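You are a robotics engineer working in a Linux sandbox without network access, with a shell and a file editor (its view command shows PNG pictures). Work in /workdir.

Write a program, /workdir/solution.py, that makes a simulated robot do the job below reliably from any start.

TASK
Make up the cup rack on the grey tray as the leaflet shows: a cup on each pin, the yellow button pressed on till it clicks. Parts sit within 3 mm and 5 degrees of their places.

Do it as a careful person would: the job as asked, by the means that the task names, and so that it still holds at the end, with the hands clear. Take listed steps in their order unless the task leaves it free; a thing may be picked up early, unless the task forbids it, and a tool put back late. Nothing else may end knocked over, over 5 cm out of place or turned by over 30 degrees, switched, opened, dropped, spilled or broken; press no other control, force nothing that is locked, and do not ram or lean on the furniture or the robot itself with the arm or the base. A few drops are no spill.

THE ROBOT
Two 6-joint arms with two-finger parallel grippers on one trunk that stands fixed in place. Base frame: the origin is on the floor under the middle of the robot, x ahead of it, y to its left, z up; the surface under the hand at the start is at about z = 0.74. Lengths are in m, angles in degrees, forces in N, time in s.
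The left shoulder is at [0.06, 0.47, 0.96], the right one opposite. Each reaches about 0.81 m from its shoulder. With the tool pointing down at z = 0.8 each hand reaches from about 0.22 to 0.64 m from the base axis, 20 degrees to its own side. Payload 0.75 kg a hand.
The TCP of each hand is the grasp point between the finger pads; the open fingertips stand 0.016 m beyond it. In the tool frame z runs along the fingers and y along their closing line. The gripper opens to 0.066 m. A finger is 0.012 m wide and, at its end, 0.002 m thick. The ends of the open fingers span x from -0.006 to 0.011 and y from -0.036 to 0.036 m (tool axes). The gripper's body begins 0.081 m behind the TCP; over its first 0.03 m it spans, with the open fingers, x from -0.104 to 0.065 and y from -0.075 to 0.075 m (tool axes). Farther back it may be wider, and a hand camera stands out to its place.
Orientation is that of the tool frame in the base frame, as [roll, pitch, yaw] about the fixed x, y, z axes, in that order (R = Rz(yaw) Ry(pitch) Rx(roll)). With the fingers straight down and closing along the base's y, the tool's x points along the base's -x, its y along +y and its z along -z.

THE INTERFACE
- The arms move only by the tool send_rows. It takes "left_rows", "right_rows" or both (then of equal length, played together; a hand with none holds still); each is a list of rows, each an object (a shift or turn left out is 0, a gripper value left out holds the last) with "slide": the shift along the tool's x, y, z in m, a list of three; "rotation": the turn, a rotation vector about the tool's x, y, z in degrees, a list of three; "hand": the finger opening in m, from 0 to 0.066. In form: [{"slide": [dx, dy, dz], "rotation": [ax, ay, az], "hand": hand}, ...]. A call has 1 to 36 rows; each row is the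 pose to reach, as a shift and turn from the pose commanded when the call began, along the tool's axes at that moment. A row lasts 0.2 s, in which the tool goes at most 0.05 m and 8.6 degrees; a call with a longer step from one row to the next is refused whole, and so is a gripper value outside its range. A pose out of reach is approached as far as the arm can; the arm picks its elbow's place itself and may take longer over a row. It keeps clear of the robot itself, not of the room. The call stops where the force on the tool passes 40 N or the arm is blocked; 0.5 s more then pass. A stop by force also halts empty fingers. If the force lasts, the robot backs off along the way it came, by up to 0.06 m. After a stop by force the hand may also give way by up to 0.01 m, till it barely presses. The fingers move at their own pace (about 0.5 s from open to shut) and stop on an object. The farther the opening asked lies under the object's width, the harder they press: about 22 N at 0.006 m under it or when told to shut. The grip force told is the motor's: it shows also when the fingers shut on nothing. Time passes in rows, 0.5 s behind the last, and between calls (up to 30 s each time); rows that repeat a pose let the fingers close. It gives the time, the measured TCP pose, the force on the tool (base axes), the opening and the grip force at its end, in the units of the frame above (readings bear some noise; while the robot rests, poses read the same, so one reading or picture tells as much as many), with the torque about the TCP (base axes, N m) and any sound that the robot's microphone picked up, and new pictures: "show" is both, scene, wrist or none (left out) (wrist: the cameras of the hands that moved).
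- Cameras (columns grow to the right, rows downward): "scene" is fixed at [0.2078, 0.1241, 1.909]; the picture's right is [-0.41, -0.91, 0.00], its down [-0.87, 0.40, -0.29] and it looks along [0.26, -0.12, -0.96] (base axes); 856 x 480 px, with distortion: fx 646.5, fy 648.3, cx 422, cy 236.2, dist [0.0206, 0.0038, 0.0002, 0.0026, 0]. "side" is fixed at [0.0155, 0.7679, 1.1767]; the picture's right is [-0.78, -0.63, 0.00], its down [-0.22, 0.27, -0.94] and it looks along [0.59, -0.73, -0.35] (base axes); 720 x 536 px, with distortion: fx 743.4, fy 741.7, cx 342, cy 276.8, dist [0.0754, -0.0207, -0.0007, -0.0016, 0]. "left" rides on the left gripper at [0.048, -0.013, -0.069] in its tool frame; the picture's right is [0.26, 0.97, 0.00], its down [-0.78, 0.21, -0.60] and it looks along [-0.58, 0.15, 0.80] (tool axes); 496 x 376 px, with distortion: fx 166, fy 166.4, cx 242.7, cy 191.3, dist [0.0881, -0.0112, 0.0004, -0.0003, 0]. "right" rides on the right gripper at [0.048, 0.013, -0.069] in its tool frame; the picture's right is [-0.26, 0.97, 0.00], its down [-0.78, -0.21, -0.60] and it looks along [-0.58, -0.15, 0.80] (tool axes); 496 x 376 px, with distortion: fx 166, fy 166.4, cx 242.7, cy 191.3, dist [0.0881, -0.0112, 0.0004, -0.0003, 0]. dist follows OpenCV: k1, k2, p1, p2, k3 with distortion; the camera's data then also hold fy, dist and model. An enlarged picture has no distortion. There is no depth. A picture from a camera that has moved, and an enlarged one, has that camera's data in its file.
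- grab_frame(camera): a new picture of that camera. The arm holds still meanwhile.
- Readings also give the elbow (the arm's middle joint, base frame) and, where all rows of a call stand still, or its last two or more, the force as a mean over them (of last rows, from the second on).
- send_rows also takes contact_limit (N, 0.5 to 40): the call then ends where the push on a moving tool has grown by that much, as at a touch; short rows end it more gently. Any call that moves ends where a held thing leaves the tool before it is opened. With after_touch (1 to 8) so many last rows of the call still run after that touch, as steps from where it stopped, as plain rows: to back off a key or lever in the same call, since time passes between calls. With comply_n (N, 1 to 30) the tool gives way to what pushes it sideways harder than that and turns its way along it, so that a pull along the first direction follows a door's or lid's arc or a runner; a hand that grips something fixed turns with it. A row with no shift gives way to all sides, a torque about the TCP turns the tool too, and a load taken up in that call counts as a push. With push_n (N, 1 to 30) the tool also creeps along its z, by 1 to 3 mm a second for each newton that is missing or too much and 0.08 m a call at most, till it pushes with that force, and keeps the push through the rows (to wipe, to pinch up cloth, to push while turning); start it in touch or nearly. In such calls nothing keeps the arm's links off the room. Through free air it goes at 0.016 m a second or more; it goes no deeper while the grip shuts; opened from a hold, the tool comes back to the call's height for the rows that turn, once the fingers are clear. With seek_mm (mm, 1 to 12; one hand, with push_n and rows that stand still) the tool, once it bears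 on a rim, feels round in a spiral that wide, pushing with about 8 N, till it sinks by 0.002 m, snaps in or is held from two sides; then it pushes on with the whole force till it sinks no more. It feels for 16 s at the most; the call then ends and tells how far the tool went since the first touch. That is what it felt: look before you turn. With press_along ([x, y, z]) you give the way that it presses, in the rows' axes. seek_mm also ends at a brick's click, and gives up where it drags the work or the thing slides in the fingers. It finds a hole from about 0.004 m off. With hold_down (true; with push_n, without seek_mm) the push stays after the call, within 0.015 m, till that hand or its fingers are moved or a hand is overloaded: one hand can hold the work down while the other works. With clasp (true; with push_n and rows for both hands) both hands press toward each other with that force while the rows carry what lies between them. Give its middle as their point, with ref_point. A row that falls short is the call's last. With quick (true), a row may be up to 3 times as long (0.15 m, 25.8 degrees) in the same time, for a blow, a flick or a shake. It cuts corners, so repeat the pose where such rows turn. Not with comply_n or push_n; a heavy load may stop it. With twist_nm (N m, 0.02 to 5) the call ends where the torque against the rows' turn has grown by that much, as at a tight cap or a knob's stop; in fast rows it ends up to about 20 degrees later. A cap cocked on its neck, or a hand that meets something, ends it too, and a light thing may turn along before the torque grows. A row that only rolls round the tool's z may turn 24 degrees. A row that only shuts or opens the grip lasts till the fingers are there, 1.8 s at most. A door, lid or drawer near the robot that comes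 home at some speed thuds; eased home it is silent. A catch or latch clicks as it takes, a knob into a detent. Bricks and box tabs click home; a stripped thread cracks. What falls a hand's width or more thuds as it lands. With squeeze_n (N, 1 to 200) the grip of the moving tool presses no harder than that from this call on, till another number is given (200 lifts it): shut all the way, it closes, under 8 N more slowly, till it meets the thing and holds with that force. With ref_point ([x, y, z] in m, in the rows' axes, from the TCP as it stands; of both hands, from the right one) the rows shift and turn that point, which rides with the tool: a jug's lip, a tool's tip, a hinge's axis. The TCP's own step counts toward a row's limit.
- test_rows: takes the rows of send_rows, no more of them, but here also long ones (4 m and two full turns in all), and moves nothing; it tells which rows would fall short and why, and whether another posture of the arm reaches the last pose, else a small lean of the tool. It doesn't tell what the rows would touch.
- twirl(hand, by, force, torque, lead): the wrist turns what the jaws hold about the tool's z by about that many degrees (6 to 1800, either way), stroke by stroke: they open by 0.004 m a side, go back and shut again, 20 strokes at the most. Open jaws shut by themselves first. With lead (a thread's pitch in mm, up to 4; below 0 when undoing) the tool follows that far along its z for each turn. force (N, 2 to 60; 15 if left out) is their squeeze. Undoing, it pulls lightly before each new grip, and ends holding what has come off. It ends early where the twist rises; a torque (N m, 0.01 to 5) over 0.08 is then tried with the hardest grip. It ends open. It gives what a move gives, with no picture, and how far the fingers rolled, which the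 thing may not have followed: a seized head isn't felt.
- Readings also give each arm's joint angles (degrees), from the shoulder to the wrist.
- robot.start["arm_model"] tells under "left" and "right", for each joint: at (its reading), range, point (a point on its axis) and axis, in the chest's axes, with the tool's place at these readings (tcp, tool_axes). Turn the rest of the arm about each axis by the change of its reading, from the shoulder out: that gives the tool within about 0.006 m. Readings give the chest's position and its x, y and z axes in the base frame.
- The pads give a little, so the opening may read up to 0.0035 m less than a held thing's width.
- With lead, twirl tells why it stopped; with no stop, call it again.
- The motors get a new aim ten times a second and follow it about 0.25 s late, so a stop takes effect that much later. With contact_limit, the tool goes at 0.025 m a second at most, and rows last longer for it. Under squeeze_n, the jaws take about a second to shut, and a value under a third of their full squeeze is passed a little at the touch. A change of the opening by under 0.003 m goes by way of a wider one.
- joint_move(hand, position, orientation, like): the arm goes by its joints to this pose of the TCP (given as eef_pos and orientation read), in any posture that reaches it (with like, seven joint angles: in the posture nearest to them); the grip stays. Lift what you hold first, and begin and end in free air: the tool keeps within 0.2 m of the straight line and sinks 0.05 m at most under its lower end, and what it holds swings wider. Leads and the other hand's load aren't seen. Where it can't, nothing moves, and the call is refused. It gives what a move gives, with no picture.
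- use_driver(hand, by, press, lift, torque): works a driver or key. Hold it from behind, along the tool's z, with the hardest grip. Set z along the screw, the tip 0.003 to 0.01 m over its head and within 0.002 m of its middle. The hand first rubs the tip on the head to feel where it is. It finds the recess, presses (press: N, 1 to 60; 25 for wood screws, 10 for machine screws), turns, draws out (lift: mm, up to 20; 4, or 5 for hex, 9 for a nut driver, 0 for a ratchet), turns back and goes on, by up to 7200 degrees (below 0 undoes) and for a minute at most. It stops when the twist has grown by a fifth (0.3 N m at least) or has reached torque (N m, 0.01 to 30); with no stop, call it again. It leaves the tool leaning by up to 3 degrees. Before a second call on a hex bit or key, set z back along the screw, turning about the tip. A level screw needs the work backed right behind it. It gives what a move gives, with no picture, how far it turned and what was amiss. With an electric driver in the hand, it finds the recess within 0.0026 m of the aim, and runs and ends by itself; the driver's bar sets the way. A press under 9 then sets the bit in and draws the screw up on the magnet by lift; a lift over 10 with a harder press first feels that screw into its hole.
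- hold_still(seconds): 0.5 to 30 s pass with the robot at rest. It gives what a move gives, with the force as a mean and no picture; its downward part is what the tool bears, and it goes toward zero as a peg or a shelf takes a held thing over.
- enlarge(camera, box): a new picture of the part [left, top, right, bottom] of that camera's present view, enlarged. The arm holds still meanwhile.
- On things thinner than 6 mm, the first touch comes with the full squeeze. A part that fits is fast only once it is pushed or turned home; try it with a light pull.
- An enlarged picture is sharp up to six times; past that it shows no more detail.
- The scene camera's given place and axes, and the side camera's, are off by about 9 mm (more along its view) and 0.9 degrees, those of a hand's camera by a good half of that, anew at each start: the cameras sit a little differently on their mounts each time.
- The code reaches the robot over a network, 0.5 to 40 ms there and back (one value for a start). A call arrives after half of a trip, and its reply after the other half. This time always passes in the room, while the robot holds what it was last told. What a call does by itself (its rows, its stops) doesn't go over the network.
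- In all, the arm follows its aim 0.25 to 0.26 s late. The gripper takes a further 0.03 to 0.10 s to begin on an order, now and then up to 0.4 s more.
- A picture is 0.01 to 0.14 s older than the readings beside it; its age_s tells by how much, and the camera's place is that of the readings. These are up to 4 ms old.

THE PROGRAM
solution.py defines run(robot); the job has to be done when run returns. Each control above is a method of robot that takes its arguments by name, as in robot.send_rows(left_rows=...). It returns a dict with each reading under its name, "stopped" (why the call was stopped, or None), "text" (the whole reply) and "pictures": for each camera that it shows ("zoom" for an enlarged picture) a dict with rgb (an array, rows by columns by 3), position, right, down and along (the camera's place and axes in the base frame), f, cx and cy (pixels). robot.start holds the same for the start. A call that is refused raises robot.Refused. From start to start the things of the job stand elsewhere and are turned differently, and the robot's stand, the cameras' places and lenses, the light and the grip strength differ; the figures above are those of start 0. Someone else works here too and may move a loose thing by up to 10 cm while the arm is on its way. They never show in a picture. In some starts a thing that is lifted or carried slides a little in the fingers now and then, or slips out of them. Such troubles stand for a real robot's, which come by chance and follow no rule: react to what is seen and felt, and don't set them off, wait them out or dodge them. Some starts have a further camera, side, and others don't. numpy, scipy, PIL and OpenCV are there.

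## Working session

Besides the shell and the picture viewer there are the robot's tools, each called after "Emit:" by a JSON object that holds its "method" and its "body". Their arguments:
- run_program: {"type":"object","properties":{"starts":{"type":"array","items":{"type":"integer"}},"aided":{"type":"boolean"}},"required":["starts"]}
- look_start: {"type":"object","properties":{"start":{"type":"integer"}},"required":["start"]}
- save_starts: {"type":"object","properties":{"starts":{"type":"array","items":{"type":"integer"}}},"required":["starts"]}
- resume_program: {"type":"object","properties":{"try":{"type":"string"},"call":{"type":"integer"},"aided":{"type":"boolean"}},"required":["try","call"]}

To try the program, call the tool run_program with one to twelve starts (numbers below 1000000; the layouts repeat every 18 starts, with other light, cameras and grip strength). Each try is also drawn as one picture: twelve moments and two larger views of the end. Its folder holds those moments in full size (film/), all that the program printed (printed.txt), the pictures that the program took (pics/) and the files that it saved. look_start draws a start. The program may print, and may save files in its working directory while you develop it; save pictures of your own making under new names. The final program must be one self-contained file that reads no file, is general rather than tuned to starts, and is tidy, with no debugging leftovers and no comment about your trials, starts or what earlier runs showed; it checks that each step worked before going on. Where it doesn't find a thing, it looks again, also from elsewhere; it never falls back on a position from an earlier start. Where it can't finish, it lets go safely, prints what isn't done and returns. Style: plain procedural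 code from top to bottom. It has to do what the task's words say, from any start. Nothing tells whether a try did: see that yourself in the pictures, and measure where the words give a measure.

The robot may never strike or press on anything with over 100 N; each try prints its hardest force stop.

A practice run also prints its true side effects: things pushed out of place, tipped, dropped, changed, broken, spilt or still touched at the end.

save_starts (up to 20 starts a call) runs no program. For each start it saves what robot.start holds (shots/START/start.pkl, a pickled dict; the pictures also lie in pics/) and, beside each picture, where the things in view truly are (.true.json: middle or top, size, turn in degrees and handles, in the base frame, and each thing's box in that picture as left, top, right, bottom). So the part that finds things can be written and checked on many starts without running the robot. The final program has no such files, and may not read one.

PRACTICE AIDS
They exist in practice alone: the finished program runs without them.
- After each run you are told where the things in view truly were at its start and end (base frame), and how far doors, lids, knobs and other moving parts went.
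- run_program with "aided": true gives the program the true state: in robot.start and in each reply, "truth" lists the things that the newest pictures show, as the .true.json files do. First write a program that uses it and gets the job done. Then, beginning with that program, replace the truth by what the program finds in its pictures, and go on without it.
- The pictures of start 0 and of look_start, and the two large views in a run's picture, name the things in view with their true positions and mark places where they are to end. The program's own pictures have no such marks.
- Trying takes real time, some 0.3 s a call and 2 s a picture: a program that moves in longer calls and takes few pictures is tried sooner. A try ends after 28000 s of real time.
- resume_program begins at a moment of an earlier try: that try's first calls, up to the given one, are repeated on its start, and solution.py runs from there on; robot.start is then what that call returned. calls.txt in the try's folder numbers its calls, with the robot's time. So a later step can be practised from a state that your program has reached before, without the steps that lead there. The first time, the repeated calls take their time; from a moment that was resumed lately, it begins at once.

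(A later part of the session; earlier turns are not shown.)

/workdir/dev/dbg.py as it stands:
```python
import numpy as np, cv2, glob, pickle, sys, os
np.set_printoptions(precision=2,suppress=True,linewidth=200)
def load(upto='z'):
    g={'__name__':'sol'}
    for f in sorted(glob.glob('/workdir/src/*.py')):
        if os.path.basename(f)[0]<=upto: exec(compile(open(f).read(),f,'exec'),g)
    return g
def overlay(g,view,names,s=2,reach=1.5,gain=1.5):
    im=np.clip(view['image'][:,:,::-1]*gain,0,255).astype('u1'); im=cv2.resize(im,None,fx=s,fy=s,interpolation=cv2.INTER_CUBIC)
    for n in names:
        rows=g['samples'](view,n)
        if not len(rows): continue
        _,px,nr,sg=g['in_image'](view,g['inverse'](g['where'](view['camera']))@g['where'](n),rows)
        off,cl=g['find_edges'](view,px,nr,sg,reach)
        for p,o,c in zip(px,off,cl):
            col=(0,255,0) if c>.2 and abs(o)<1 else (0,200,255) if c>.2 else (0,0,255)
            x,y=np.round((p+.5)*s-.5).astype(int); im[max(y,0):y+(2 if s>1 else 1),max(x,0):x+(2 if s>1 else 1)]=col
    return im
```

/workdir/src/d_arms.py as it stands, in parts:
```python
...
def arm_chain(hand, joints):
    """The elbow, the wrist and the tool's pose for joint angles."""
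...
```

View /workdir/runs/011_start8/film.png

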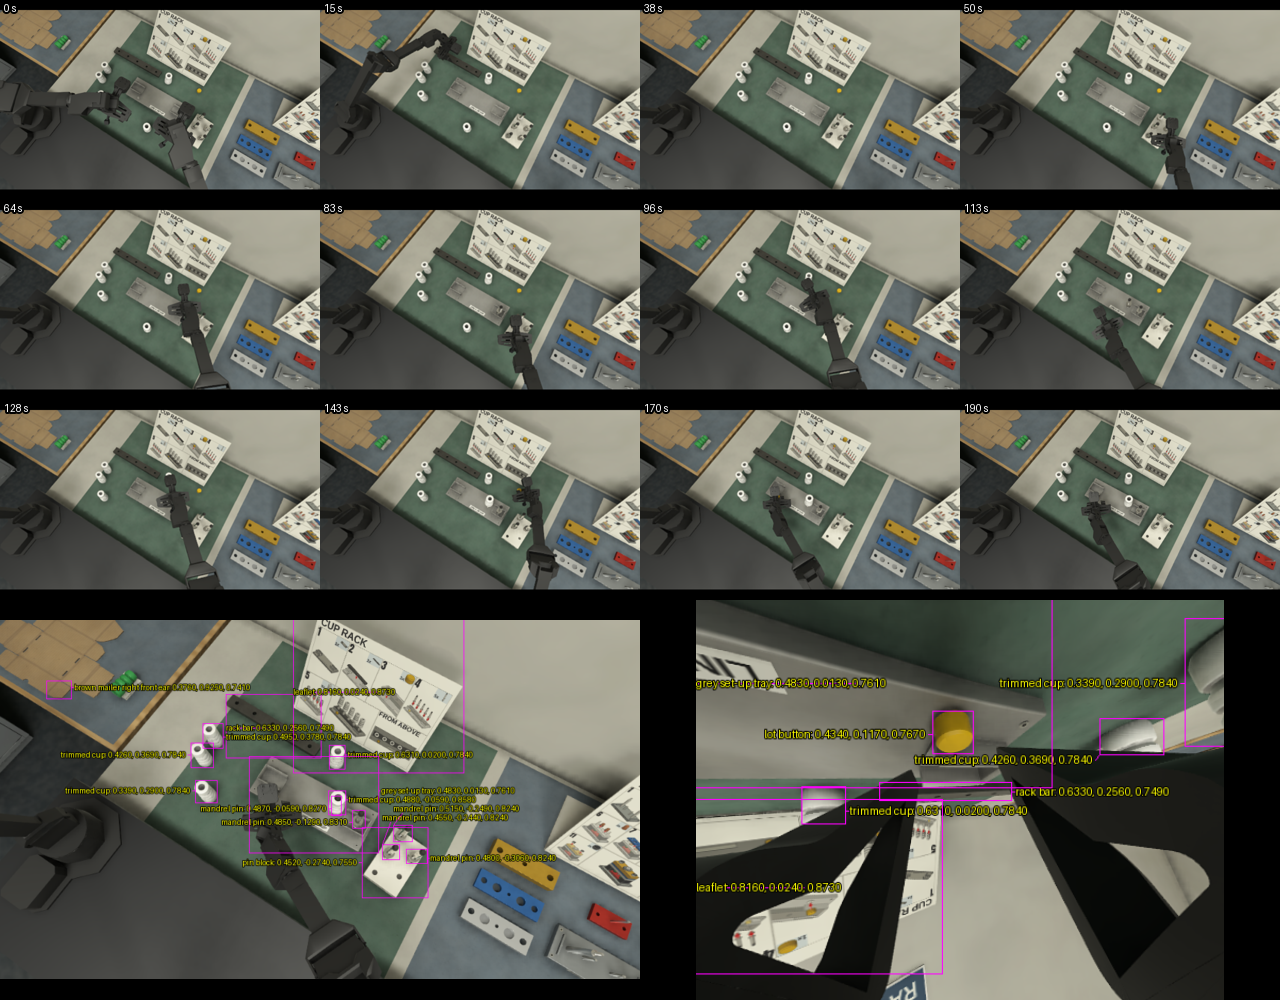

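```bash
cd /workdir && cut -c1-230 runs/011_start8/trace.txt | sed -n '5,60p'
```

```text
[4 c0 3s] PLAN {'cost': np.float64(3.011257043933558), 'hand': 'left', 'name': 'bar', 'height': 10, 'turn': 0} lean 20
[4 c1 8s]     send_rows r {'n': 24} t8 [ 151.1 -767.1 1059.1] F [0.8, 2.0, -0.5] w65.9 0.1   
[4 c1 8s]       err [  0.2   1.6 -11.9] dq [-5.8  7.1 14.5 11.1 -6.6 -5.1] q [-74. -14. 106.   1.  81.  -0.] way [-1  1  1  1 -1 -1]
[4 c2 13s]     send_rows l {'n': 22} t13 [641.  264.1 815.5] F [-16.9, 3.3, 1.1] w56.0 0.0   
[4 c2 13s]       err [-1.1 -3.2 -1.6] dq [-0.8  4.4 -4.3 -7.7  3.6 -0.4] q [-12.  59.  44. -25.  70.  87.] way [ 1  1 -1 -1 -1  1]
[5 c3 14s]   locate left 0.67 step [-9.5  2.7  7.   0.4  0.4 -0. ] sd [1.4 1.8 1.1 0.4 0.1 0.2] bar:170/0.6 pin3:55/0.7 cup4:35/0.7 pin5:35/0.8 button:7/0.7 tray:13/0.8 block:10/0.8
[5 c4 16s]     send_rows l {'n': 3} t15 [640.1 273.7 809.3] F [20.1, -3.7, -3.3] w56.0 0.0   
[5 c4 16s]       err [-0.4 -2.  -2. ] dq [-1.2  4.1 -3.8 -2.3  1.3 -2.6] q [-11.  58.  47. -25.  67.  89.] way [ 1 -1  1 -1 -1  1]
[5 c5 18s]     send_rows l {'n': 4} t16 [642.9 267.8 787.3] F [-15.7, 4.3, 3.0] w56.0 0.0   
[5 c5 18s]       err [0.5 0.7 0.4] dq [ 0.1 -1.4  1.7  1.9 -2.1  3.2] q [-12.  61.  46. -25.  65.  89.] way [-1  1 -1  1 -1  1]
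[6 c6 19s]   locate left 0.76 step [ 0.7  0.3 -3.8 -0.2  0.4  0. ] sd [1.1 1.1 0.5 0.3 0.1 0.2] bar:179/0.8 pin3:57/0.8 cup4:40/0.6 pin5:49/0.7 button:6/0.7 tray:15/0.6 block:11/0.8
[6 c7 20s]     send_rows l {'n': 3} t17 [644.4 261.8 774.3] F [-17.6, 4.4, 2.3] w56.0 0.1   
[6 c7 20s]       err [1.2 1.1 0.9] dq [ 1.4 -0.3 -1.  -0.7 -0.6 -1.5] q [-12.  63.  44. -26.  65.  88.] way [-1  1 -1 -1 -1 -1]
[6 c8 21s]     send_rows l {'n': 3} t18 [642.8 260.9 774.1] F [14.3, -3.1, -3.6] w56.0 0.2   
[6 c8 21s]       err [-0.4  0.3 -0.2] dq [ 0.9  0.5 -0.2 -2.5  1.6  1.1] q [-12.  63.  44. -26.  65.  89.] way [-1 -1  1  1  1  1]
[6 c9 23s]     send_rows l {'n': 2} t20 [642.3 261.1 774.3] F [6.9, -0.6, 0.1] w40.3 29.0   
[6 c10 25s]     send_rows l {'n': 5} t21 [640.3 261.1 775.7] F [25.2, -4.7, -11.4] w40.3 29.0   
[6 c10 25s]       err [-2.3  0.1 -4.6] dq [ 0.2  5.1 -1.3 -1.5  2.8 -1.8] q [-12.  63.  44. -26.  66.  88.] way [-1 -1  1  1  1 -1]
[6 c11 28s]     send_rows l {'n': 4} t23 [637.  261.2 774.9] F [-12.2, 1.2, 0.4] w40.1 29.0 stopped in row 4 (left hand): the force on the tool passed its limit at 40 N (the readings are from after the stop); the commanded pose is
[6 c11 28s]       err [ -6.    0.5 -15.5] dq [-0.1 14.6  0.4 -2.3  1.  -0.7] q [-13.  63.  44. -26.  67.  88.] way [0 0 0 0 0 0]
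[6 c12 33s]     send_rows l {'n': 12} t26 [641.6 262.5 804.4] F [24.1, -5.4, -17.3] w40.1 29.4   
[6 c12 33s]       err [-0.   1.9 -2. ] dq [ 0.  -2.4  7.8  4.2 -7.1  2.2] q [-12.  60.  45. -25.  67.  87.] way [ 0 -1 -1  1  1 -1]
[6 c12 33s] lifted [ 0.2 -0.8 -1.1  0.3  0.  -0.1]
[7 c13 34s]   locate bar 0.87 step [-1.2 -0.2 -0.6 -0.4 -0.6 -0.2] sd [0.3 0.6 0.4 0.2 1.1 0.1] bar:166/0.9
[7 c14 36s]     send_rows l {'n': 16} t27 [634.9 261.5 797.9] F [-11.3, 2.5, -2.9] w40.1 28.9 stopped in row 2 (left hand): the force on the tool passed its limit at 40 N (the readings are from after the stop); the commanded pose 
[7 c14 36s]       err [144.6 243.4 -39. ] dq [286.5  73.2 -68.9 -50.3  88.  294.3] q [-13.  60.  46. -24.  68.  87.] way [0 0 0 0 0 0]
[7 c14 36s] put False [ 0.   0.7 -1.5  0.8  0.4 -0.4]
[7 c15 38s]     send_rows l {'n': 3} t28 [636.6 261.8 797.9] F [1.7, 0.1, -8.2] w40.1 28.9   
[7 c15 38s]       err [2.  0.3 0. ] dq [-0.2  0.3 -0.8  2.1 -4.1  4.5] q [-13.  60.  46. -24.  67.  87.] way [0 0 0 0 0 0]
[7 c16 39s]     send_rows l {'n': 2} t29 [638.  261.8 800.9] F [4.3, -1.4, -5.4] w53.0 0.1   
[7 c17 40s]     send_rows l {'n': 7} t31 [640.6 278.4 857.3] F [18.6, -5.0, -2.8] w53.0 0.1   
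[7 c17 40s]       err [ 5.8  1.7 12.7] dq [  2.  -11.3  -1.5   2.1  -6.3   5.2] q [-11.  53.  47. -24.  71.  88.] way [ 1 -1  1  1  1  1]
[8 c18 41s]   locate left 0.76 step [ 0.4 -0.3 -0.8 -0.1  0.1 -0. ] sd [0.5 1.3 0.9 0.3 0.1 0.2] pin3:49/0.7 cup4:44/0.7 pin5:19/0.8 button:6/0.9 tray:37/0.9 block:8/0.7
[8 c18 41s] CHECK bar [0. 0. 0. 0. 0. 0.]
[8 c18 42s] PLAN {'cost': np.float64(0.12070231725889599), 'hand': 'right', 'name': 'pin4', 'height': 100, 'turn': np.float64(13.327643023462151)} lean 20
[8 c19 48s]     send_rows l {'n': 29} t38 [ 151.2  777.2 1059.3] F [1.6, 6.8, 2.2] w65.9 0.1   
[8 c19 48s]       err [ -4.   -1.4 -14.9] dq [ 24.5   6.1  21.6 -29.3 -11.4  27.3] q [ 79. -14. 106.  -8.  78.   8.] way [ 1 -1  1  1  1 -1]
[8 c20 52s]     send_rows r {'n': 20} t42 [ 399.2 -311.4  949.4] F [0.8, -1.6, 3.8] w35.9 0.3   
[8 c20 52s]       err [ 5.5  4.5 10.9] dq [  3.5  -3.5 -15.8  -2.    6.2   4.6] q [ 25.  -5. 120.   0.  45.   0.] way [ 1  1  1 -1 -1  1]
[9 c22 55s]   locate right 0.67 step [-0.7  0.6 -1.2  0.2  0.4 -0.2] sd [0.5 0.4 0.4 0.1 0.1 0.1] bar:90/0.3 pin1:303/0.7 pin2:218/0.7 pin3:187/0.7 pin4:406/0.6 pin5:224/0.7 tray:162/0.8 block:235/0.7
[9 c23 56s]     send_rows r {'n': 4} t44 [ 400.2 -310.2  925.4] F [-0.5, 1.1, 3.9] w35.9 0.0   
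[9 c23 56s]       err [0.9 3.5 3.4] dq [ 2.6 -2.9 -2.   5.  -2.9 -4.3] q [ 25.  -2. 122.   1.  40.  -1.] way [-1  1  1  1 -1 -1]
[9 c24 58s]     send_rows r {'n': 3} t45 [ 398.1 -314.2  928.1] F [-0.5, 0.6, -5.9] w35.9 0.1   
[9 c24 58s]       err [-1.2 -0.5  2.7] dq [ 0.6 -4.4 -0.9 -1.8  6.3  1.9] q [ 24.  -3. 122.   1.  42.  -0.] way [-1 -1 -1 -1  1  1]
[9 c25 59s]     send_rows r {'n': 3} t46 [ 400.2 -313.   920.6] F [-0.8, 1.2, 3.0] w35.9 0.1   
[9 c25 59s]       err [ 0.9  0.7 -1.5] dq [ 0.3  2.5  0.8  0.2 -5.4  0. ] q [ 24.  -2. 122.   1.  40.  -1.] way [-1  1  1  1 -1 -1]
[9 c26 60s]     send_rows r {'n': 6} t48 [ 415.6 -305.5  871.7] F [-7.1, -2.7, 1.1] w35.9 0.0   
[9 c26 60s]       err [-0.5  0.5  0.1] dq [ 0.2  0.6 -1.9  2.8  4.2 -1.8] q [ 25.   7. 123.   1.  32.  -1.] way [-1  1 -1  1 -1 -1]
[10 c28 63s]   locate right 0.66 step [ 0.3 -0.4 -0.3  0.   0.  -0.1] sd [0.5 0.4 0.3 0.1 0.1 0.1] pin1:271/0.7 pin2:64/0.6 pin3:178/0.7 pin4:487/0.6 pin5:164/0.6 tray:85/0.9 block:171/0.6
[10 c29 64s]     send_rows r {'n': 3} t50 [ 420.2 -304.3  861.6] F [-5.8, -3.5, 2.0] w35.9 0.0   
[10 c29 64s]       err [ 0.3 -0.2  0.4] dq [ 0.1  0.  -1.4 -2.   2.2 -0.2] q [ 25.   9. 122.   1.  30.  -1.] way [-1  1 -1 -1 -1  1]
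[10 c30 66s]     send_rows r {'n': 2} t51 [ 420.6 -304.1  861.8] F [-3.3, -2.0, 0.8] w15.2 28.8   
[10 c31 68s]     send_rows r {'n': 4} t52 [ 419.9 -304.3  869.1] F [1.8, 2.9, -6.4] w15.2 29.0   
[10 c31 68s]       err [-0.7 -0.1  1.3] dq [-0.  -2.8  0.7  0.4  2.   1.6] q [ 25.   8. 122.   1.  31.  -0.] way [-1 -1 -1 -1  1  1]
[10 c32 69s]     send_rows r {'n': 3} t53 [ 419.1 -304.1  877.7] F [0.2, 1.6, -7.6] w15.2 28.9   
[10 c32 69s]       err [-1.6 -0.2 -0.1] dq [ 0.1 -1.5  2.2  2.5  0.4 -6.5] q [ 25.   7. 121.   1.  33.  -1.] way [-1 -1 -1 -1  1 -1]
```

```bash
cd /workdir && cut -c1-250 runs/011_start5/trace.txt | sed -n '5,85p'
```

```text
[4 c0 3s] PLAN {'cost': inf} 
[4 c0 4s] PLAN {'cost': np.float64(3.538718239265984), 'hand': 'left', 'name': 'bar', 'height': 10, 'turn': 0} lean 22
[4 c1 11s]     send_rows r {'n': 24} t9 [ 143.7 -771.3 1066.3] F [1.9, -6.3, 2.8] w66.1 0.1   
[4 c1 11s]       err [ 0.3  1.3 -3.8] dq [-5.7  0.9  5.9 10.8 -1.8 -4.6] q [-75. -16. 106.   1.  79.  -0.] way [-1 -1  1  0 -1 -1]
[4 c2 15s]     send_rows l {'n': 16} t13 [611.1 183.5 810.9] F [-13.0, 6.2, 2.4] w66.1 0.1   
[4 c2 15s]       err [-2.7 -3.3 -1. ] dq [-2.2  0.4 -0.1 -6.7  1.7 -0.2] q [-31.  53.  55.  14.  55. -33.] way [ 1  1 -1 -1 -1  1]
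[5 c3 16s]   locate left 0.83 step [ 1.6  3.8  0.4  0.1 -0.2  0.1] sd [1.8 2.8 0.8 0.4 0.4 0.5] bar:276/0.8 cup1:20/0.8
[5 c4 17s]     send_rows l {'n': 3} t14 [619.  181.3 803.1] F [-14.2, 7.8, 2.0] w66.1 0.1   
[5 c4 17s]       err [ 0.3 -0.4 -1.4] dq [-0.2  5.3 -8.5 -1.2  6.5 -0.3] q [-31.  56.  50.  15.  57. -34.] way [ 1  1 -1  1  1 -1]
[5 c5 18s]     send_rows l {'n': 4} t16 [628.5 179.5 780. ] F [-13.1, 7.8, 3.5] w66.1 0.1   
[5 c5 18s]       err [ 0.2 -1.8 -0.4] dq [-0.6  3.1 -5.6 -3.2  1.7  5.7] q [-31.  61.  46.  14.  56. -33.] way [ 1  1 -1  1 -1  1]
[6 c6 19s]   locate left 0.86 step [ 0.6  0.8  0.6  0.2 -0.1  0. ] sd [1.1 1.4 0.5 0.2 0.3 0.3] bar:230/0.9
[6 c7 20s]     send_rows l {'n': 2} t17 [629.1 180.2 776.9] F [-15.3, 8.0, 2.2] w66.1 0.1   
[6 c7 20s]       err [-1.4 -0.1  0.3] dq [-0.2 -5.5 10.6 -1.1 -6.5 -0.8] q [-31.  61.  46.  14.  56. -33.] way [ 1  1 -1  1  1 -1]
[6 c8 21s]     send_rows l {'n': 2} t18 [630.8 180.1 777.4] F [-11.0, 6.8, 3.7] w66.1 0.1   
[6 c8 21s]       err [ 0.3 -0.2  0.5] dq [ 0.1 -1.1  1.5 -0.3 -2.3 -0. ] q [-31.  62.  45.  15.  57. -33.] way [ 1  1 -1  1  1  1]
[6 c9 22s]     send_rows l {'n': 3} t19 [633.2 180.4 771.1] F [-15.0, 8.7, 4.4] w66.1 0.0   
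[6 c9 22s]       err [0.5 0.2 0. ] dq [ 0.4  0.3 -0.6 -0.4 -0.5  1.5] q [-31.  63.  43.  14.  57. -33.] way [ 1  1 -1  1  1  1]
[6 c10 23s]     send_rows l {'n': 3} t20 [631.1 181.3 770.7] F [-6.3, 5.1, 2.1] w66.1 0.1   
[6 c10 23s]       err [-1.6  1.  -0.4] dq [ 0.   1.4 -3.6 -1.4  9.5  0.6] q [-31.  63.  43.  14.  58. -33.] way [-1 -1  1  1  1 -1]
[6 c11 31s]     send_rows l {'n': 23} t25 [594.9 292.9 770.3] F [8.7, -7.9, -0.8] w66.1 0.0   
[6 c11 31s]       err [ -2.1 -13.6  -0.2] dq [-11.8   2.1  -3.5  -8.4  -2.9   5. ] q [-22.  45.  80.  15.  37. -31.] way [ 1 -1  1  1 -1  1]
[6 c12 35s]     send_rows l {'n': 6} t27 [593.3 294.1 782.9] F [5.3, -3.1, -4.6] w66.1 0.0   
[6 c12 35s]       err [-1.5  1.2 -2.4] dq [ 1.5  0.8  2.7 -4.4 -0.7  1.9] q [-21.  43.  81.  14.  39. -30.] way [ 1 -1  1 -1  1  1]
[6 c13 36s]     send_rows l {'n': 4} t28 [581.4 295.7 815.9] F [9.6, -4.2, -4.4] w66.1 0.2   
[6 c13 36s]       err [1.  1.2 0.5] dq [ 2.1 -0.3 -0.4 -2.4 -1.2  4.3] q [-22.  38.  84.  14.  41. -29.] way [-1 -1  1 -1  1  1]
[7 c14 37s]   locate left 0.76 step [-1.1  0.8  0.6 -0.1 -0.1  0.1] sd [1.  0.9 0.5 0.2 0.2 0.4] bar:288/0.9 cup1:78/0.6 cup4:76/0.6
[7 c14 37s] slid True [ -3.  -14.6   0.    0.   -0.   -1.2]
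[7 c14 37s] PLAN {'cost': np.float64(2.87749340789052), 'hand': 'left', 'name': 'bar', 'height': 10, 'turn': 0} lean 28
[7 c15 43s]     send_rows l {'n': 27} t34 [592.2 210.  801.4] F [-11.2, 3.2, 3.5] w56.0 0.1   
[7 c15 43s]       err [ 0.3 -0.6 -1.6] dq [-1.2  2.6 -2.7  2.6 -0.5 -6.9] q [-18.  56.  53. -28.  67.  83.] way [-1  1 -1 -1 -1  1]
[8 c16 45s]   locate left 0.71 step [ 0.6 -1.8  0.8 -0.1  0.2  0. ] sd [0.3 0.5 0.4 0.2 0.1 0.1] bar:186/0.7 pin1:51/0.8 pin2:48/0.6 pin3:41/0.6 pin4:16/0.8 pin5:17/0.8 tray:126/0.8 block:28/0.7
[8 c17 46s]     send_rows l {'n': 2} t35 [592.9 209.  794.6] F [-11.7, 4.1, 2.6] w56.0 0.0   
[8 c17 46s]       err [-1.1  2.  -1.2] dq [ 0.4 -0.9  2.6  4.9  1.3 -4.7] q [-18.  57.  52. -28.  67.  84.] way [-1  1 -1 -1  1  1]
[8 c18 47s]     send_rows l {'n': 4} t36 [594.9 194.6 772.6] F [-14.2, 5.3, 3.2] w56.0 0.0   
[8 c18 47s]       err [ 0.8 -0.2 -0.4] dq [-0.4  1.6 -2.9  1.8 -0.2  3.2] q [-19.  61.  50. -28.  65.  84.] way [-1  1 -1 -1 -1  1]
[9 c19 48s]   locate left 0.78 step [-0.4  0.4  0.1 -0.   0.   0. ] sd [0.3 0.5 0.3 0.2 0.1 0.1] bar:171/0.9 pin1:55/0.7 pin2:48/0.7 pin3:44/0.6 pin4:18/0.9 pin5:15/0.8 tray:48/0.7 block:20/0.7
[9 c20 49s]     send_rows l {'n': 3} t38 [595.1 190.4 764. ] F [-13.4, 5.6, 3.6] w56.0 0.0   
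[9 c20 49s]       err [1.1 0.7 0.9] dq [ 1.3 -0.1 -0.9 -1.5 -0.2  0.6] q [-19.  62.  49. -29.  65.  84.] way [-1  1 -1 -1 -1 -1]
[9 c21 50s]     send_rows l {'n': 2} t39 [592.  190.7 761.6] F [17.8, -5.5, -4.8] w56.0 0.0   
[9 c21 50s]       err [-2.   0.9 -2.5] dq [-0.   0.3  3.8  1.   0.3 -3.1] q [-20.  62.  49. -28.  65.  83.] way [-1 -1  1  1  1 -1]
[9 c22 51s]     send_rows l {'n': 2} t40 [595.4 189.1 763.9] F [-13.5, 5.5, 3.5] w56.0 0.0   
[9 c22 51s]       err [ 1.4 -0.6  0.8] dq [ 0.   0.1 -1.3 -1.2 -2.6 -0.8] q [-20.  62.  49. -28.  65.  84.] way [-1  1 -1 -1 -1  1]
[9 c23 52s]     send_rows l {'n': 3} t41 [592.6 190.1 764. ] F [6.4, -2.6, -4.2] w56.0 0.1   
[9 c23 52s]       err [-1.4  0.2 -0. ] dq [-0.3  1.3 -3.4  2.4  7.2  0.6] q [-20.  62.  48. -28.  66.  84.] way [-1 -1  1  1  1  1]
[9 c24 54s]     send_rows l {'n': 2} t42 [592.8 190.1 764.2] F [17.4, -5.5, -0.5] w40.0 32.7   
[9 c25 56s]     send_rows l {'n': 5} t43 [593.5 189.3 772.3] F [17.6, -5.9, -13.0] w40.0 33.3   
[9 c25 56s]       err [ 0.7 -0.9  2.2] dq [-0.  -0.7 -2.3 -1.6  1.4 -0.5] q [-20.  61.  49. -28.  66.  84.] way [-1 -1  1  1  1 -1]
[9 c26 58s]     send_rows l {'n': 3} t44 [593.4 188.7 782.6] F [21.0, -7.9, -12.4] w40.0 33.0   
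[9 c26 58s]       err [ 0.6 -1.7  2.6] dq [-0.1 -1.8 -0.1 -4.2 -0.7  1.1] q [-20.  60.  49. -28.  66.  83.] way [-1 -1  1  1  1 -1]
[9 c27 60s]     send_rows l {'n': 5} t46 [594.  189.3 797.4] F [11.8, -3.6, -11.8] w40.0 32.9   
[9 c27 60s]       err [ 1.2 -1.1  1.5] dq [-0.3 -0.3 -1.6 -1.3 -1.5 -2.7] q [-20.  59.  49. -28.  68.  82.] way [-1 -1 -1  1  1 -1]
[9 c27 60s] lifted [-0.2 -1.2 -1.1  0.3  0.1  0.3]
[10 c28 61s]   locate bar 0.86 step [-1.4  0.  -0.1 -0.1  0.   0.1] sd [0.2 0.2 0.2 0.2 0.9 0.1] bar:162/0.9
[10 c29 64s]     send_rows l {'n': 16} t47 [585.  193.2 809.9] F [0.7, -1.3, -3.5] w40.0 32.9 stopped in row 4 (left hand): the force on the tool passed its limit at 40 N (the readings are from after the stop); the commanded pose is now the measured 
[10 c29 64s]       err [ 96.  176.9 -16.5] dq [204.5  35.2 -40.3 -28.1 120.8 171.5] q [-20.  58.  47. -26.  73.  79.] way [0 0 0 0 0 0]
[10 c29 64s] put False [-0.3  0.2 -1.2  0.4  0.2  0.4]
[10 c30 65s]     send_rows l {'n': 2} t48 [585.5 195.9 807.4] F [5.5, -3.1, -4.2] w40.0 32.2   
[10 c30 65s]       err [ 0.6  3.  -2.6] dq [ 0.4  0.4  2.1  7.4 -2.4  1.3] q [-20.  58.  48. -26.  73.  79.] way [0 0 0 0 0 0]
[10 c31 66s]     send_rows l {'n': 2} t50 [585.9 195.4 807.7] F [8.5, -3.6, -2.2] w52.9 0.1   
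[10 c32 67s]     send_rows l {'n': 8} t52 [589.3 217.6 849.3] F [2.2, -1.2, -5.0] w52.9 0.0   
[10 c32 67s]       err [1.1 1.9 0.5] dq [ 1.2  1.2 -4.   3.4  2.9  2.6] q [-17.  54.  48. -25.  77.  80.] way [ 1 -1 -1  1  1 -1]
[11 c33 69s]   locate left 0.74 step [-0.4 -1.3  0.4 -0.5 -0.   0.2] sd [0.3 0.5 0.7 0.2 0.1 0.1] bar:75/0.7 pin1:48/0.8 pin2:44/0.7 pin3:42/0.6 pin4:20/0.7 pin5:20/0.7 tray:208/0.8 block:27/0.7
[11 c33 69s] CHECK bar [ 0.2  0.4  1.5 -0.1  0.4 -0.1]
[11 c33 69s] PLAN {'cost': np.float64(0.05017907387460706), 'hand': 'right', 'name': 'pin4', 'height': 100, 'turn': np.float64(16.906352670819246)} lean 20
[11 c34 74s]     send_rows l {'n': 29} t58 [ 147.9  759.5 1058.1] F [1.9, 6.5, 2.6] w65.9 0.0   
[11 c34 74s]       err [ -5.5  -1.1 -10.7] dq [ 16.4  -0.8  20.6 -12.  -13.4  15.8] q [ 73. -15. 107.   0.  81.   1.] way [ 1 -1  1  1  1 -1]
[11 c35 80s]     send_rows r {'n': 23} t63 [ 471.9 -307.7  941.5] F [-6.9, -3.2, -0.1] w36.0 0.0   
[11 c35 80s]       err [-0.2  0.3  1.1] dq [ 0.1  0.5 -3.7  1.1  6.3 -1.4] q [ 22.   7. 107.  -0.  45.   1.] way [ 1  1  1 -1 -1  1]
[12 c37 83s]   locate right 0.63 step [ 0.3 -1.4 -0.6  0.1 -0.2 -0.2] sd [0.5 0.4 0.3 0.1 0.1 0.1] bar:146/0.2 pin1:276/0.7 pin2:221/0.6 pin3:181/0.7 pin4:425/0.6 pin5:270/0.6 tray:164/0.9 block:280/0.7
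[12 c38 84s]     send_rows r {'n': 3} t65 [ 478.7 -305.1  925.9] F [-6.0, -3.6, 0.0] w36.0 0.1   
[12 c38 84s]       err [ 0.6 -0.5  1.1] dq [-0.5 -0.2 -2.  -1.3  2.5 -1.3] q [ 22.  10. 107.  -0.  43.   2.] way [ 1  1  1 -1 -1  1]
[12 c39 86s]     send_rows r {'n': 6} t67 [ 499.4 -296.   877.8] F [-7.3, -3.0, 1.4] w36.0 0.1   
[12 c39 86s]       err [4.1 1.6 3.2] dq [ 0.1  0.2 -5.1 -0.1 -3.8 -0.6] q [ 22.  18. 106.  -0.  35.   2.] way [ 1  1 -1 -1 -1  1]
[13 c41 88s]   locate right 0.64 step [-0.6 -0.  -0.4  0.1  0.2 -0. ] sd [0.3 0.3 0.2 0.1 0.1 0.1] bar:75/0.3 pin1:280/0.7 pin2:281/0.7 pin3:91/0.7 pin4:499/0.6 pin5:197/0.6 tray:168/0.8 block:239/0.7
[13 c42 89s]     send_rows r {'n': 3} t68 [ 500.  -294.7  866. ] F [-1.3, -0.1, 2.6] w36.0 0.1   
[13 c42 89s]       err [1.1 1.9 2.3] dq [ 0.9 -0.3 -4.5  3.1  3.6 -0.6] q [ 22.  19. 106.   0.  34.   1.] way [-1  1  1  1 -1 -1]
[13 c43 90s]     send_rows r {'n': 2} t69 [ 500.  -294.5  865. ] F [-0.7, 1.2, 3.4] w36.0 0.0   
[13 c43 90s]       err [1.1 2.1 1.2] dq [ 1.2  0.9 -4.   3.   1.9 -0.3] q [ 22.  19. 106.   0.  34.   1.] way [-1  1  1 -1 -1  1]
[13 c44 91s]     send_rows r {'n': 3} t70 [ 500.3 -295.8  867.3] F [6.6, 3.4, -3.2] w36.0 0.2   
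[13 c44 91s]       err [1.4 0.8 2.3] dq [ 0.8 -2.  -0.7 -2.3 -2.5  3.8] q [ 22.  19. 106.  -0.  34.   2.] way [-1 -1  1 -1 -1  1]
```

```bash
cd /workdir && cat runs/011_start8/calls.txt | sed -n '8,16p' | cut -c1-900; cat > dev/t9.py <<'E'
from dbg import *
g=load('h'); globals().update({k:v for k,v in g.items() if k!='__name__'})
def jac(h,q):
    T=arm_chain(h,q+0.01*np.eye(7,6))[2]
    J=np.zeros((6,6))
    for k in range(6):
        J[:3,k]=(T[k,:3,3]-T[6,:3,3])/np.radians(.01); J[3:,k]=Rotation.from_matrix(T[k,:3,:3]@T[6,:3,:3].T).as_rotvec()/np.radians(.01)
    return J
if __name__=='__main__':
  np.set_printoptions(precision=2)
  for r in sys.argv[1:]:
    B,A,F=pickle.load(open(f'/workdir/runs/{r}/end.pkl','rb'))
    for hand,b,goal,q,qa,way,holds,free,ran,bears,f in F[:26]:
        J=jac(hand,q); print(hand[0],str(holds)[:3],bears,int(ran),'q23',q[1:3].round(0),'moved',(q-b[0])[[0,1,2,4]],'aim-q',qa-q,'tau',(J[:3].T@np.array(f))[:3],'F',f)
E
cd dev && python3 t9.py 011_start8 011_start4
```

```text
8 18.5 s send_rows
9 19.6 s send_rows
10 21.1 s send_rows
11 22.6 s send_rows
12 25.7 s send_rows
13 25.7 s grab_frame
14 26.8 s send_rows
15 27.9 s send_rows
16 29.0 s send_rows
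r Non 0 1 q23 [-14. 106.] moved [-124.22  -22.31   26.53  -12.65] aim-q [ 0.36 -0.51 -1.12 -0.96  0.22  0.21] tau [ 0.42 -0.01  0.51] F [0.8, 2.0, -0.5]
l Non 0 1 q23 [59. 44.] moved [ 48.39  41.94 -24.08 -26.73] aim-q [ 0.3  -0.24  0.1   0.62 -0.8   0.34] tau [-1.56  1.82  3.89] F [-16.9, 3.3, 1.1]
l Non 0 1 q23 [58. 47.] moved [ 0.8  -1.28  3.75 -2.7 ] aim-q [ 0.4  -2.02  1.01  0.62 -0.82  0.6 ] tau [ 1.8  -1.08 -4.24] F [20.1, -3.7, -3.3]
l Non 0 1 q23 [61. 46.] moved [-0.68  2.78 -1.3  -2.01] aim-q [-0.09 -0.26  0.06  0.61 -0.57  0.19] tau [-0.67  0.97  3.38] F [-15.7, 4.3, 3.0]
l Non 0 1 q23 [63. 44.] moved [-0.35  2.26 -1.79 -0.46] aim-q [-0.23 -0.27  0.21  0.47 -0.58 -0.16] tau [-1.09  1.95  4.14] F [-17.6, 4.4, 2.3]
l Non 0 1 q23 [63. 44.] moved [-0.06 -0.02  0.09  0.3 ] aim-q [-0.27 -1.83  0.86  1.   -0.31  0.28] tau [ 1.18 -0.51 -2.79] F [14.3, -3.1, -3.6]
l bar 6.5 1 q23 [63. 44.] moved [ 0.02 -0.1  -0.1   0.82] aim-q [-0.25 -3.99  0.46  0.3  -0.64 -0.08] tau [ 2.54  2.25 -3.26] F [25.2, -4.7, -11.4]
l bar 6.5 0 q23 [63. 44.] moved [-0.04 -0.02  0.13  0.77] aim-q [0. 0. 0. 0. 0. 0.] tau [-1.85  2.01  3.15] F [-12.2, 1.2, 0.4]
l bar 6.5 1 q23 [60. 45.] moved [ 0.01 -3.13  0.44  0.81] aim-q [-0.02 -3.49 -1.05 -0.21  0.14 -0.35] tau [ 1.86  6.76 -0.72] F [24.1, -5.4, -17.3]
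l bar 6.5 0 q23 [60. 46.] moved [-0.29  0.09  0.91  0.44] aim-q [0. 0. 0. 0. 0. 0.] tau [-0.92  3.64  3.95] F [-11.3, 2.5, -2.9]
l bar 0 1 q23 [60. 46.] moved [-0.02  0.03 -0.08 -0.41] aim-q [-0.01 -1.17  0.12  0.3   0.26 -0.44] tau [0.41 4.72 2.19] F [1.7, 0.1, -8.2]
l Non 0 1 q23 [53. 47.] moved [ 1.59 -6.31  1.53  3.11] aim-q [-0.   -0.76  0.52  0.45  0.7  -0.21] tau [ 0.66 -0.28 -3.58] F [18.6, -5.0, -2.8]
l Non 0 1 q23 [-14. 106.] moved [ 89.76 -67.2   59.28   7.58] aim-q [-2.4  -1.71 -1.69  3.44  1.64 -3.38] tau [ 0.13 -0.01 -2.17] F [1.6, 6.8, 2.2]
r Non 0 1 q23 [ -5. 120.] moved [ 98.92   8.92  14.35 -36.58] aim-q [ 0.27  0.05  0.9  -0.72 -0.6   0.19] tau [-0.67 -1.42 -1.31] F [0.8, -1.6, 3.8]
r Non 0 1 q23 [ -2. 122.] moved [-0.29  2.5   2.26 -4.65] aim-q [-0.32  0.24  0.62 -0.98 -0.13  0.16] tau [ 0.45 -1.47 -1.28] F [-0.5, 1.1, 3.9]
r Non 0 1 q23 [ -3. 122.] moved [-0.19 -0.48 -0.26  1.63] aim-q [-0.25 -0.91 -0.01 -0.96 -0.4   0.44] tau [0.28 2.2  2.  ] F [-0.5, 0.6, -5.9]
r Non 0 1 q23 [ -2. 122.] moved [-0.02  1.03  0.51 -1.84] aim-q [-0.25  0.21  0.52 -0.73 -0.11 -0.1 ] tau [ 0.53 -1.11 -0.89] F [-0.8, 1.2, 3.0]
r Non 0 1 q23 [  7. 123.] moved [ 0.04  8.66  0.05 -8.21] aim-q [-0.25  0.22  0.08 -1.   -0.7   0.08] tau [0.21 0.24 2.55] F [-7.1, -2.7, 1.1]
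r Non 0 1 q23 [  9. 122.] moved [ 0.02  1.95 -0.23 -1.93] aim-q [-0.25  0.24  0.13 -1.02 -0.79  0.61] tau [-0.3  -0.13  2.01] F [-5.8, -3.5, 2.0]
r pin 0.6 1 q23 [  8. 122.] moved [-0.   -1.06 -0.3   1.35] aim-q [-0.25 -1.09 -0.07 -1.12 -0.53  0.45] tau [0.75 2.28 0.82] F [1.8, 2.9, -6.4]
r pin 0.6 1 q23 [  7. 121.] moved [ 0.01 -1.14 -0.53  1.77] aim-q [-0.26 -1.01 -0.25 -1.35 -0.5   0.58] tau [0.54 2.94 1.98] F [0.2, 1.6, -7.6]
r pin 0.6 1 q23 [  5. 120.] moved [-0.03 -1.78 -1.26  2.83] aim-q [-0.23 -1.02 -0.35 -0.76 -0.26  0.49] tau [-0.38  3.19  2.24] F [1.2, -0.5, -8.2]
r pin 0.6 1 q23 [30. 79.] moved [ 13.42  25.34 -41.55  17.8 ] aim-q [ 0.3  -0.52  0.68 -0.47 -1.29 -0.01] tau [-0.41  1.49  3.63] F [-8.0, -7.2, -1.6]
r pin 0.6 1 q23 [30. 82.] moved [ 0.07 -0.55  3.54 -4.18] aim-q [ 0.39 -2.08  1.47 -0.51 -1.33 -0.26] tau [-0.35  0.85 -3.18] F [11.8, 8.4, -3.4]
r pin 0.6 1 q23 [29. 83.] moved [ 0.02 -0.2   0.6  -0.5 ] aim-q [ 0.43 -2.07  1.28 -0.56 -1.17  0.35] tau [-0.64  1.47 -2.63] F [11.6, 7.6, -4.5]
r pin 0.6 1 q23 [29. 83.] moved [-0.04 -0.3   0.02  0.08] aim-q [ 0.52 -1.89  0.5  -0.59 -0.62  0.2 ] tau [-0.26  3.08  0.87] F [3.6, 2.2, -6.2]
l Non 0 1 q23 [-16. 106.] moved [128.44 -40.16  42.55 -14.16] aim-q [-0.22 -1.8   0.15  1.15 -0.6  -0.29] tau [-0.42 -0.7  -2.84] F [3.1, 6.1, 4.5]
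r Non 0 1 q23 [44. 77.] moved [107.1   41.96 -16.73 -39.43] aim-q [ 0.47 -0.93 -0.15  1.6   0.1  -0.53] tau [-0.82 -1.4  -0.79] F [1.3, -0.7, 2.5]
r Non 0 1 q23 [45. 75.] moved [ 0.75  0.91 -2.39  3.75] aim-q [ 0.61 -0.88 -1.04  1.3   0.21 -0.71] tau [0.47 1.02 3.25] F [-5.6, -9.4, 1.4]
r Non 0 1 q23 [45. 74.] moved [ 0.27 -0.01 -0.56 -0.24] aim-q [ 0.49 -2.58 -0.7   1.59 -0.17 -0.47] tau [-0.6   3.05  1.63] F [1.0, -0.4, -5.5]
r Non 0 1 q23 [48. 73.] moved [ 0.61  3.12 -1.04 -2.37] aim-q [ 0.58 -0.71 -1.32  1.96  0.3  -0.93] tau [0.08 0.16 2.53] F [-4.5, -9.0, 3.0]
r Non 0 1 q23 [50. 71.] moved [ 0.09  2.12 -2.03 -0.05] aim-q [ 0.72 -0.94 -0.96  1.3   0.06 -0.35] tau [0.04 0.27 3.  ] F [-5.2, -10.8, 3.6]
r bar 6.5 1 q23 [49. 71.] moved [ 0.12 -0.96 -0.09  0.88] aim-q [ 0.52 -3.66 -1.41  1.52  0.06 -0.21] tau [-1.08  5.32  0.81] F [5.3, 6.8, -12.1]
r bar 6.5 1 q23 [48. 71.] moved [ 0.04 -0.87  0.07  0.61] aim-q [-0.02 -3.68 -0.8   1.51  0.3  -0.22] tau [-0.41  4.16 -1.52] F [7.4, 14.0, -12.2]
r bar 6.5 1 q23 [46. 71.] moved [-0.04 -1.63 -0.02  1.8 ] aim-q [-0.05 -3.67 -1.65  1.16  0.37  0.27] tau [-0.53  6.46  2.65] F [2.4, 2.9, -12.4]
r bar 6.5 1 q23 [52. 51.] moved [-20.05   5.78 -19.88  14.87] aim-q [-0.01 -1.21 -1.42  1.88 -0.61 -0.51] tau [1.25 4.95 5.86] F [-13.1, -10.0, -4.9]
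r bar 6.5 1 q23 [53. 52.] moved [ 0.01  0.59  1.42 -1.64] aim-q [-0.13 -1.52  0.16  1.83 -0.9  -0.62] tau [0.13 1.1  0.26] F [1.1, 1.4, -2.2]
r bar 6.5 1 q23 [53. 54.] moved [-0.03 -0.1   1.5  -0.97] aim-q [-0.16 -1.41 -0.68  1.64 -0.26 -0.22] tau [ 0.1   1.65 -0.17] F [3.7, 3.9, -4.0]
r bar 6.5 1 q23 [53. 54.] moved [ 0.01  0.92 -0.2  -0.36] aim-q [-0.17 -1.21 -1.53  1.89 -0.19  0.12] tau [0.97 4.72 6.29] F [-14.5, -12.1, -3.2]
r bar 6.5 1 q23 [55. 54.] moved [-0.04  1.57 -0.04 -1.48] aim-q [-0.15 -1.26 -1.26  1.66 -0.21 -0.42] tau [1.03 4.98 5.95] F [-12.9, -10.4, -3.8]
r bar 6.5 1 q23 [56. 54.] moved [-0.    1.04  0.37 -1.35] aim-q [-0.15 -0.95 -0.78  1.72 -0.32 -0.5 ] tau [1.26 0.72 2.02] F [-7.2, -4.2, 1.2]
r bar 0 1 q23 [56. 54.] moved [-0.02  0.02 -0.02 -0.1 ] aim-q [-0.12  0.33 -0.14  1.27  0.05 -0.29] tau [ 0.63 -5.86 -2.6 ] F [-2.5, -1.0, 10.5]
r Non 0 1 q23 [52. 57.] moved [-1.47 -4.86  3.05  3.54] aim-q [ 0.01 -2.33 -0.15  1.04  0.07 -0.21] tau [-1.2   0.84 -2.86] F [12.8, 9.3, -5.6]
r Non 0 1 q23 [12. 99.] moved [-20.88 -40.36  41.43 -14.24] aim-q [-0.43 -0.09  0.12  1.42  0.05 -0.91] tau [ 0.6  -1.74 -1.38] F [-0.1, 1.3, 3.7]
```

```bash
cd /workdir && grep -n "PLAN\|put\|CHECK\|push\|click\|stopped" runs/011_start8/trace.txt | cut -c1-330; tail -42 runs/011_start8/trace.txt | cut -c1-210
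```

```text
5:[4 c0 3s] PLAN {'cost': np.float64(3.011257043933558), 'hand': 'left', 'name': 'bar', 'height': 10, 'turn': 0} lean 20
23:[6 c11 28s]     send_rows l {'n': 4} t23 [637.  261.2 774.9] F [-12.2, 1.2, 0.4] w40.1 29.0 stopped in row 4 (left hand): the force on the tool passed its limit at 40 N (the readings are from after the stop); the commanded pose is now the measured one  
29:[7 c14 36s]     send_rows l {'n': 16} t27 [634.9 261.5 797.9] F [-11.3, 2.5, -2.9] w40.1 28.9 stopped in row 2 (left hand): the force on the tool passed its limit at 40 N (the readings are from after the stop); the commanded pose is now the measured one  
31:[7 c14 36s] put False [ 0.   0.7 -1.5  0.8  0.4 -0.4]
38:[8 c18 41s] CHECK bar [0. 0. 0. 0. 0. 0.]
39:[8 c18 42s] PLAN {'cost': np.float64(0.12070231725889599), 'hand': 'right', 'name': 'pin4', 'height': 100, 'turn': np.float64(13.327643023462151)} lean 20
82:[15 c45 92s] put True -1.512266238152482
87:[16 c49 97s] CHECK pin4 [ 0.8  0.2 -1.   0.7 -1.1  0. ]
88:[16 c49 98s] PLAN {'cost': np.float64(0.3592003556426658), 'hand': 'right', 'name': 'pin1', 'height': 100, 'turn': np.float64(29.07149477758486)} lean 20
123:[23 c72 138s] put True 0.7544810975648186
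128:[24 c76 144s] CHECK pin1 [ 1.6  0.1 -6.  -0.1 -0.3  0. ]
129:[24 c76 144s] PLAN {'cost': np.float64(0.08978596902757045), 'hand': 'right', 'name': 'cup3', 'height': 76, 'turn': np.float64(-16.106714001986937)} lean 20
170:[31 c102 176s] put True 1.9990196070087674
175:[32 c106 180s] CHECK cup3 [ 2.8  0.1 -6.  -1.1  1.2  0. ]
176:[32 c106 180s] PLAN {'cost': np.float64(6.487493645323807), 'hand': 'right', 'name': 'button', 'height': 10, 'turn': np.float64(-8.92683404366717)} lean 39
221:[39 c134 214s] put True 1.4531603268593818
224:[39 c135 216s] push 0 [1.1 0.8 1.6] [8.1, 15.4, -4.2]
227:[39 c136 219s] push 8 [1.8 1.3 0.9] [-10.5, -21.8, 11.6]
230:[39 c137 222s] push 16 [ 2.9  2.3 -0. ] [-13.2, -24.6, 16.0]
233:[39 c138 227s] push 24 [ 5.1  4.9 -0.5] [-14.4, -24.5, 18.9]
236:[39 c139 234s] push 32 [ 7.9  8.3 -1.1] [-13.4, -24.0, 22.0]
239:[39 c140 242s] push 40 [ 8.5  8.8 -1.3] [-13.4, -23.2, 27.9]
240:[39 c141 251s]     send_rows r {'n': 21} t181 [451.5 116.1 774.7] F [-3.6, -7.0, 2.8] w24.7 28.6 stopped in row 21 (right hand): the force on the tool passed its limit at 40 N (the readings are from after the stop); the commanded pose is now the measured one  
242:[39 c141 251s] push 50 [11.5 13.  -1.7] [-3.6, -7.0, 2.8]
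243:[39 c142 260s]     send_rows r {'n': 18} t185 [452.4 116.5 773.7] F [-4.0, -6.4, 2.5] w24.7 28.9 stopped in row 17 (right hand): the force on the tool passed its limit at 40 N (the readings are from after the stop); the commanded pose is now the measured one  
245:[39 c142 260s] push 60 [12.3 13.9 -2.6] [-4.0, -6.4, 2.5]
252:[40 c147 269s] CHECK button [-2.1  1.   1.4  0.2 -0.5  0. ]
[39 c130 208s]     send_rows r {'n': 2} t157 [438.6 103.5 788.1] F [-5.7, -12.6, 3.2] w24.5 28.8   
[39 c130 208s]       err [-1.5 -0.9 -3.6] dq [ 0.1  2.   0.7  4.8  0.9 -4. ] q [ 61.  61.  50. -29.  35.  44.] way [ 1  1 -1  1  1 -1]
[39 c131 209s]     send_rows r {'n': 2} t158 [440.2 105.8 789.3] F [-7.6, -14.7, 3.1] w24.5 29.0   
[39 c131 209s]       err [0.2 1.6 1.3] dq [ 0.4  0.5 -2.4 -0.2 -1.5 -2.5] q [ 61.  61.  50. -30.  35.  44.] way [ 1  1 -1 -1 -1  1]
[39 c132 210s]     send_rows r {'n': 3} t159 [439.  103.8 786.9] F [8.3, 17.2, -5.9] w24.5 28.8   
[39 c132 210s]       err [-1.2 -0.5 -2.5] dq [0.4 1.5 0.5 2.1 0.8 1.2] q [ 61.  61.  50. -29.  35.  45.] way [-1 -1  1  1  1  1]
[39 c133 212s]     send_rows r {'n': 7} t161 [441.5 105.  778.5] F [-9.0, -16.5, 5.4] w24.5 28.8   
[39 c133 212s]       err [1.3 0.8 3.6] dq [-0.9 -1.6 -3.2  3.8  1.8 -3.2] q [ 61.  63.  50. -30.  34.  45.] way [-1  1 -1 -1 -1  1]
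[39 c134 214s]     send_rows r {'n': 2} t162 [441.7 104.9 778.4] F [0.3, 1.3, 5.5] w24.5 28.8   
[39 c134 214s]       err [1.5 0.7 4.5] dq [-0.1 -2.5 -2.3 -2.3  2.5  1.6] q [ 61.  63.  50. -31.  34.  46.] way [ 1  1  1 -1 -1  1]
[39 c134 214s] put True 1.4531603268593818
[39 c135 216s]     send_rows r {'n': 6} t163 [441.3 104.8 778.5] F [8.1, 15.4, -4.2] w24.5 28.9   
[39 c135 216s]       err [1.1 0.8 1.6] dq [-0.7 -1.1  1.  -2.3 -4.2 -1.7] q [ 61.  62.  50. -31.  33.  46.] way [ 1 -1  1 -1 -1  1]
[39 c135 216s] push 0 [1.1 0.8 1.6] [8.1, 15.4, -4.2]
[39 c136 219s]     send_rows r {'n': 7} t165 [442.  105.3 777.8] F [-10.5, -21.8, 11.6] w24.5 28.7   
[39 c136 219s]       err [1.8 1.3 8.9] dq [ 0.4 -7.3 -0.1 -5.5  3.1  5. ] q [ 61.  63.  50. -32.  34.  48.] way [ 1  1 -1 -1 -1  1]
[39 c136 219s] push 8 [1.8 1.3 0.9] [-10.5, -21.8, 11.6]
[39 c137 222s]     send_rows r {'n': 7} t167 [443.1 106.2 776.8] F [-13.2, -24.6, 16.0] w24.5 28.9  {'heard': 'snap'} 
[39 c137 222s]       err [ 2.9  2.3 16. ] dq [  0.5 -13.6   0.5  -6.2   5.7   3.2] q [ 61.  63.  50. -33.  33.  48.] way [ 1  1 -1 -1 -1  1]
[39 c137 222s] push 16 [ 2.9  2.3 -0. ] [-13.2, -24.6, 16.0]
[39 c138 227s]     send_rows r {'n': 10} t170 [445.3 108.5 776.2] F [-14.4, -24.5, 18.9] w24.7 28.9   
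[39 c138 227s]       err [ 5.2  4.9 23.5] dq [  0.1 -18.1  -1.7  -8.9   4.5   6.9] q [ 61.  64.  49. -34.  33.  49.] way [ 1  1 -1 -1 -1  1]
[39 c138 227s] push 24 [ 5.1  4.9 -0.5] [-14.4, -24.5, 18.9]
[39 c139 234s]     send_rows r {'n': 13} t173 [448.  111.7 775.5] F [-13.4, -24.0, 22.0] w24.7 29.3   
[39 c139 234s]       err [ 7.9  8.3 30.9] dq [ -0.7 -20.3  -8.5  -7.8   4.1   4.9] q [ 61.  64.  48. -34.  32.  50.] way [ 1  1 -1  1 -1  1]
[39 c139 234s] push 32 [ 7.9  8.3 -1.1] [-13.4, -24.0, 22.0]
[39 c140 242s]     send_rows r {'n': 16} t176 [448.6 112.1 775.3] F [-13.4, -23.2, 27.9] w24.7 29.4   
[39 c140 242s]       err [ 8.5  8.8 38.7] dq [ -0.4 -29.6  -3.8  -9.    7.    4.7] q [ 61.  65.  48. -35.  32.  50.] way [ 1  1  1  1 -1  1]
[39 c140 242s] push 40 [ 8.5  8.8 -1.3] [-13.4, -23.2, 27.9]
[39 c141 251s]     send_rows r {'n': 21} t181 [451.5 116.1 774.7] F [-3.6, -7.0, 2.8] w24.7 28.6 stopped in row 21 (right hand): the force on the tool passed its limit at 40 N (the readings are from after the s
[39 c141 251s]       err [11.5 13.  48.3] dq [ -0.9 -31.8 -15.1  -3.3  11.7  -1.7] q [ 61.  66.  46. -35.  32.  50.] way [0 0 0 0 0 0]
[39 c141 251s] push 50 [11.5 13.  -1.7] [-3.6, -7.0, 2.8]
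[39 c142 260s]     send_rows r {'n': 18} t185 [452.4 116.5 773.7] F [-4.0, -6.4, 2.5] w24.7 28.9 stopped in row 17 (right hand): the force on the tool passed its limit at 40 N (the readings are from after the s
[39 c142 260s]       err [12.3 13.9 57.4] dq [ -1.4 -49.9  11.  -25.9  -7.5  16.7] q [ 61.  65.  48. -37.  30.  52.] way [0 0 0 0 0 0]
[39 c142 260s] push 60 [12.3 13.9 -2.6] [-4.0, -6.4, 2.5]
[39 c143 264s]     send_rows r {'n': 6} t187 [435.3 107.1 779.4] F [10.9, 21.1, -11.9] w24.7 29.2  {'heard': 'pop'} 
[39 c143 264s]       err [-5.4  3.6  2.5] dq [  4.  -11.1  23.4 -16.  -24.4  17.4] q [ 62.  61.  53. -33.  31.  48.] way [ 1 -1  1  1  1 -1]
[39 c144 265s]     send_rows r {'n': 2} t188 [435.3 107.1 779.6] F [-3.6, -7.4, 0.1] w42.8 0.0   
[39 c145 267s]     send_rows r {'n': 7} t190 [409.2  86.7 815.8] F [7.0, 14.4, -4.6] w42.8 0.1   
[39 c145 267s]       err [-3.4 -1.9  3.5] dq [  1.6 -13.1  22.9 -20.9 -14.9  20.1] q [ 63.  50.  68. -40.  28.  56.] way [ 1 -1  1 -1 -1  1]
[40 c147 269s]   locate right 0.45 step [-2.1 -4.4  1.1  0.6 -0.5  0.1] sd [0.2 0.3 0.4 0.2 0.1 0.1] bar:300/0.2 cup5:8/0.0 button:158/0.7 tray:365/0.6
[40 c147 269s] CHECK button [-2.1  1.   1.4  0.2 -0.5  0. ]
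```

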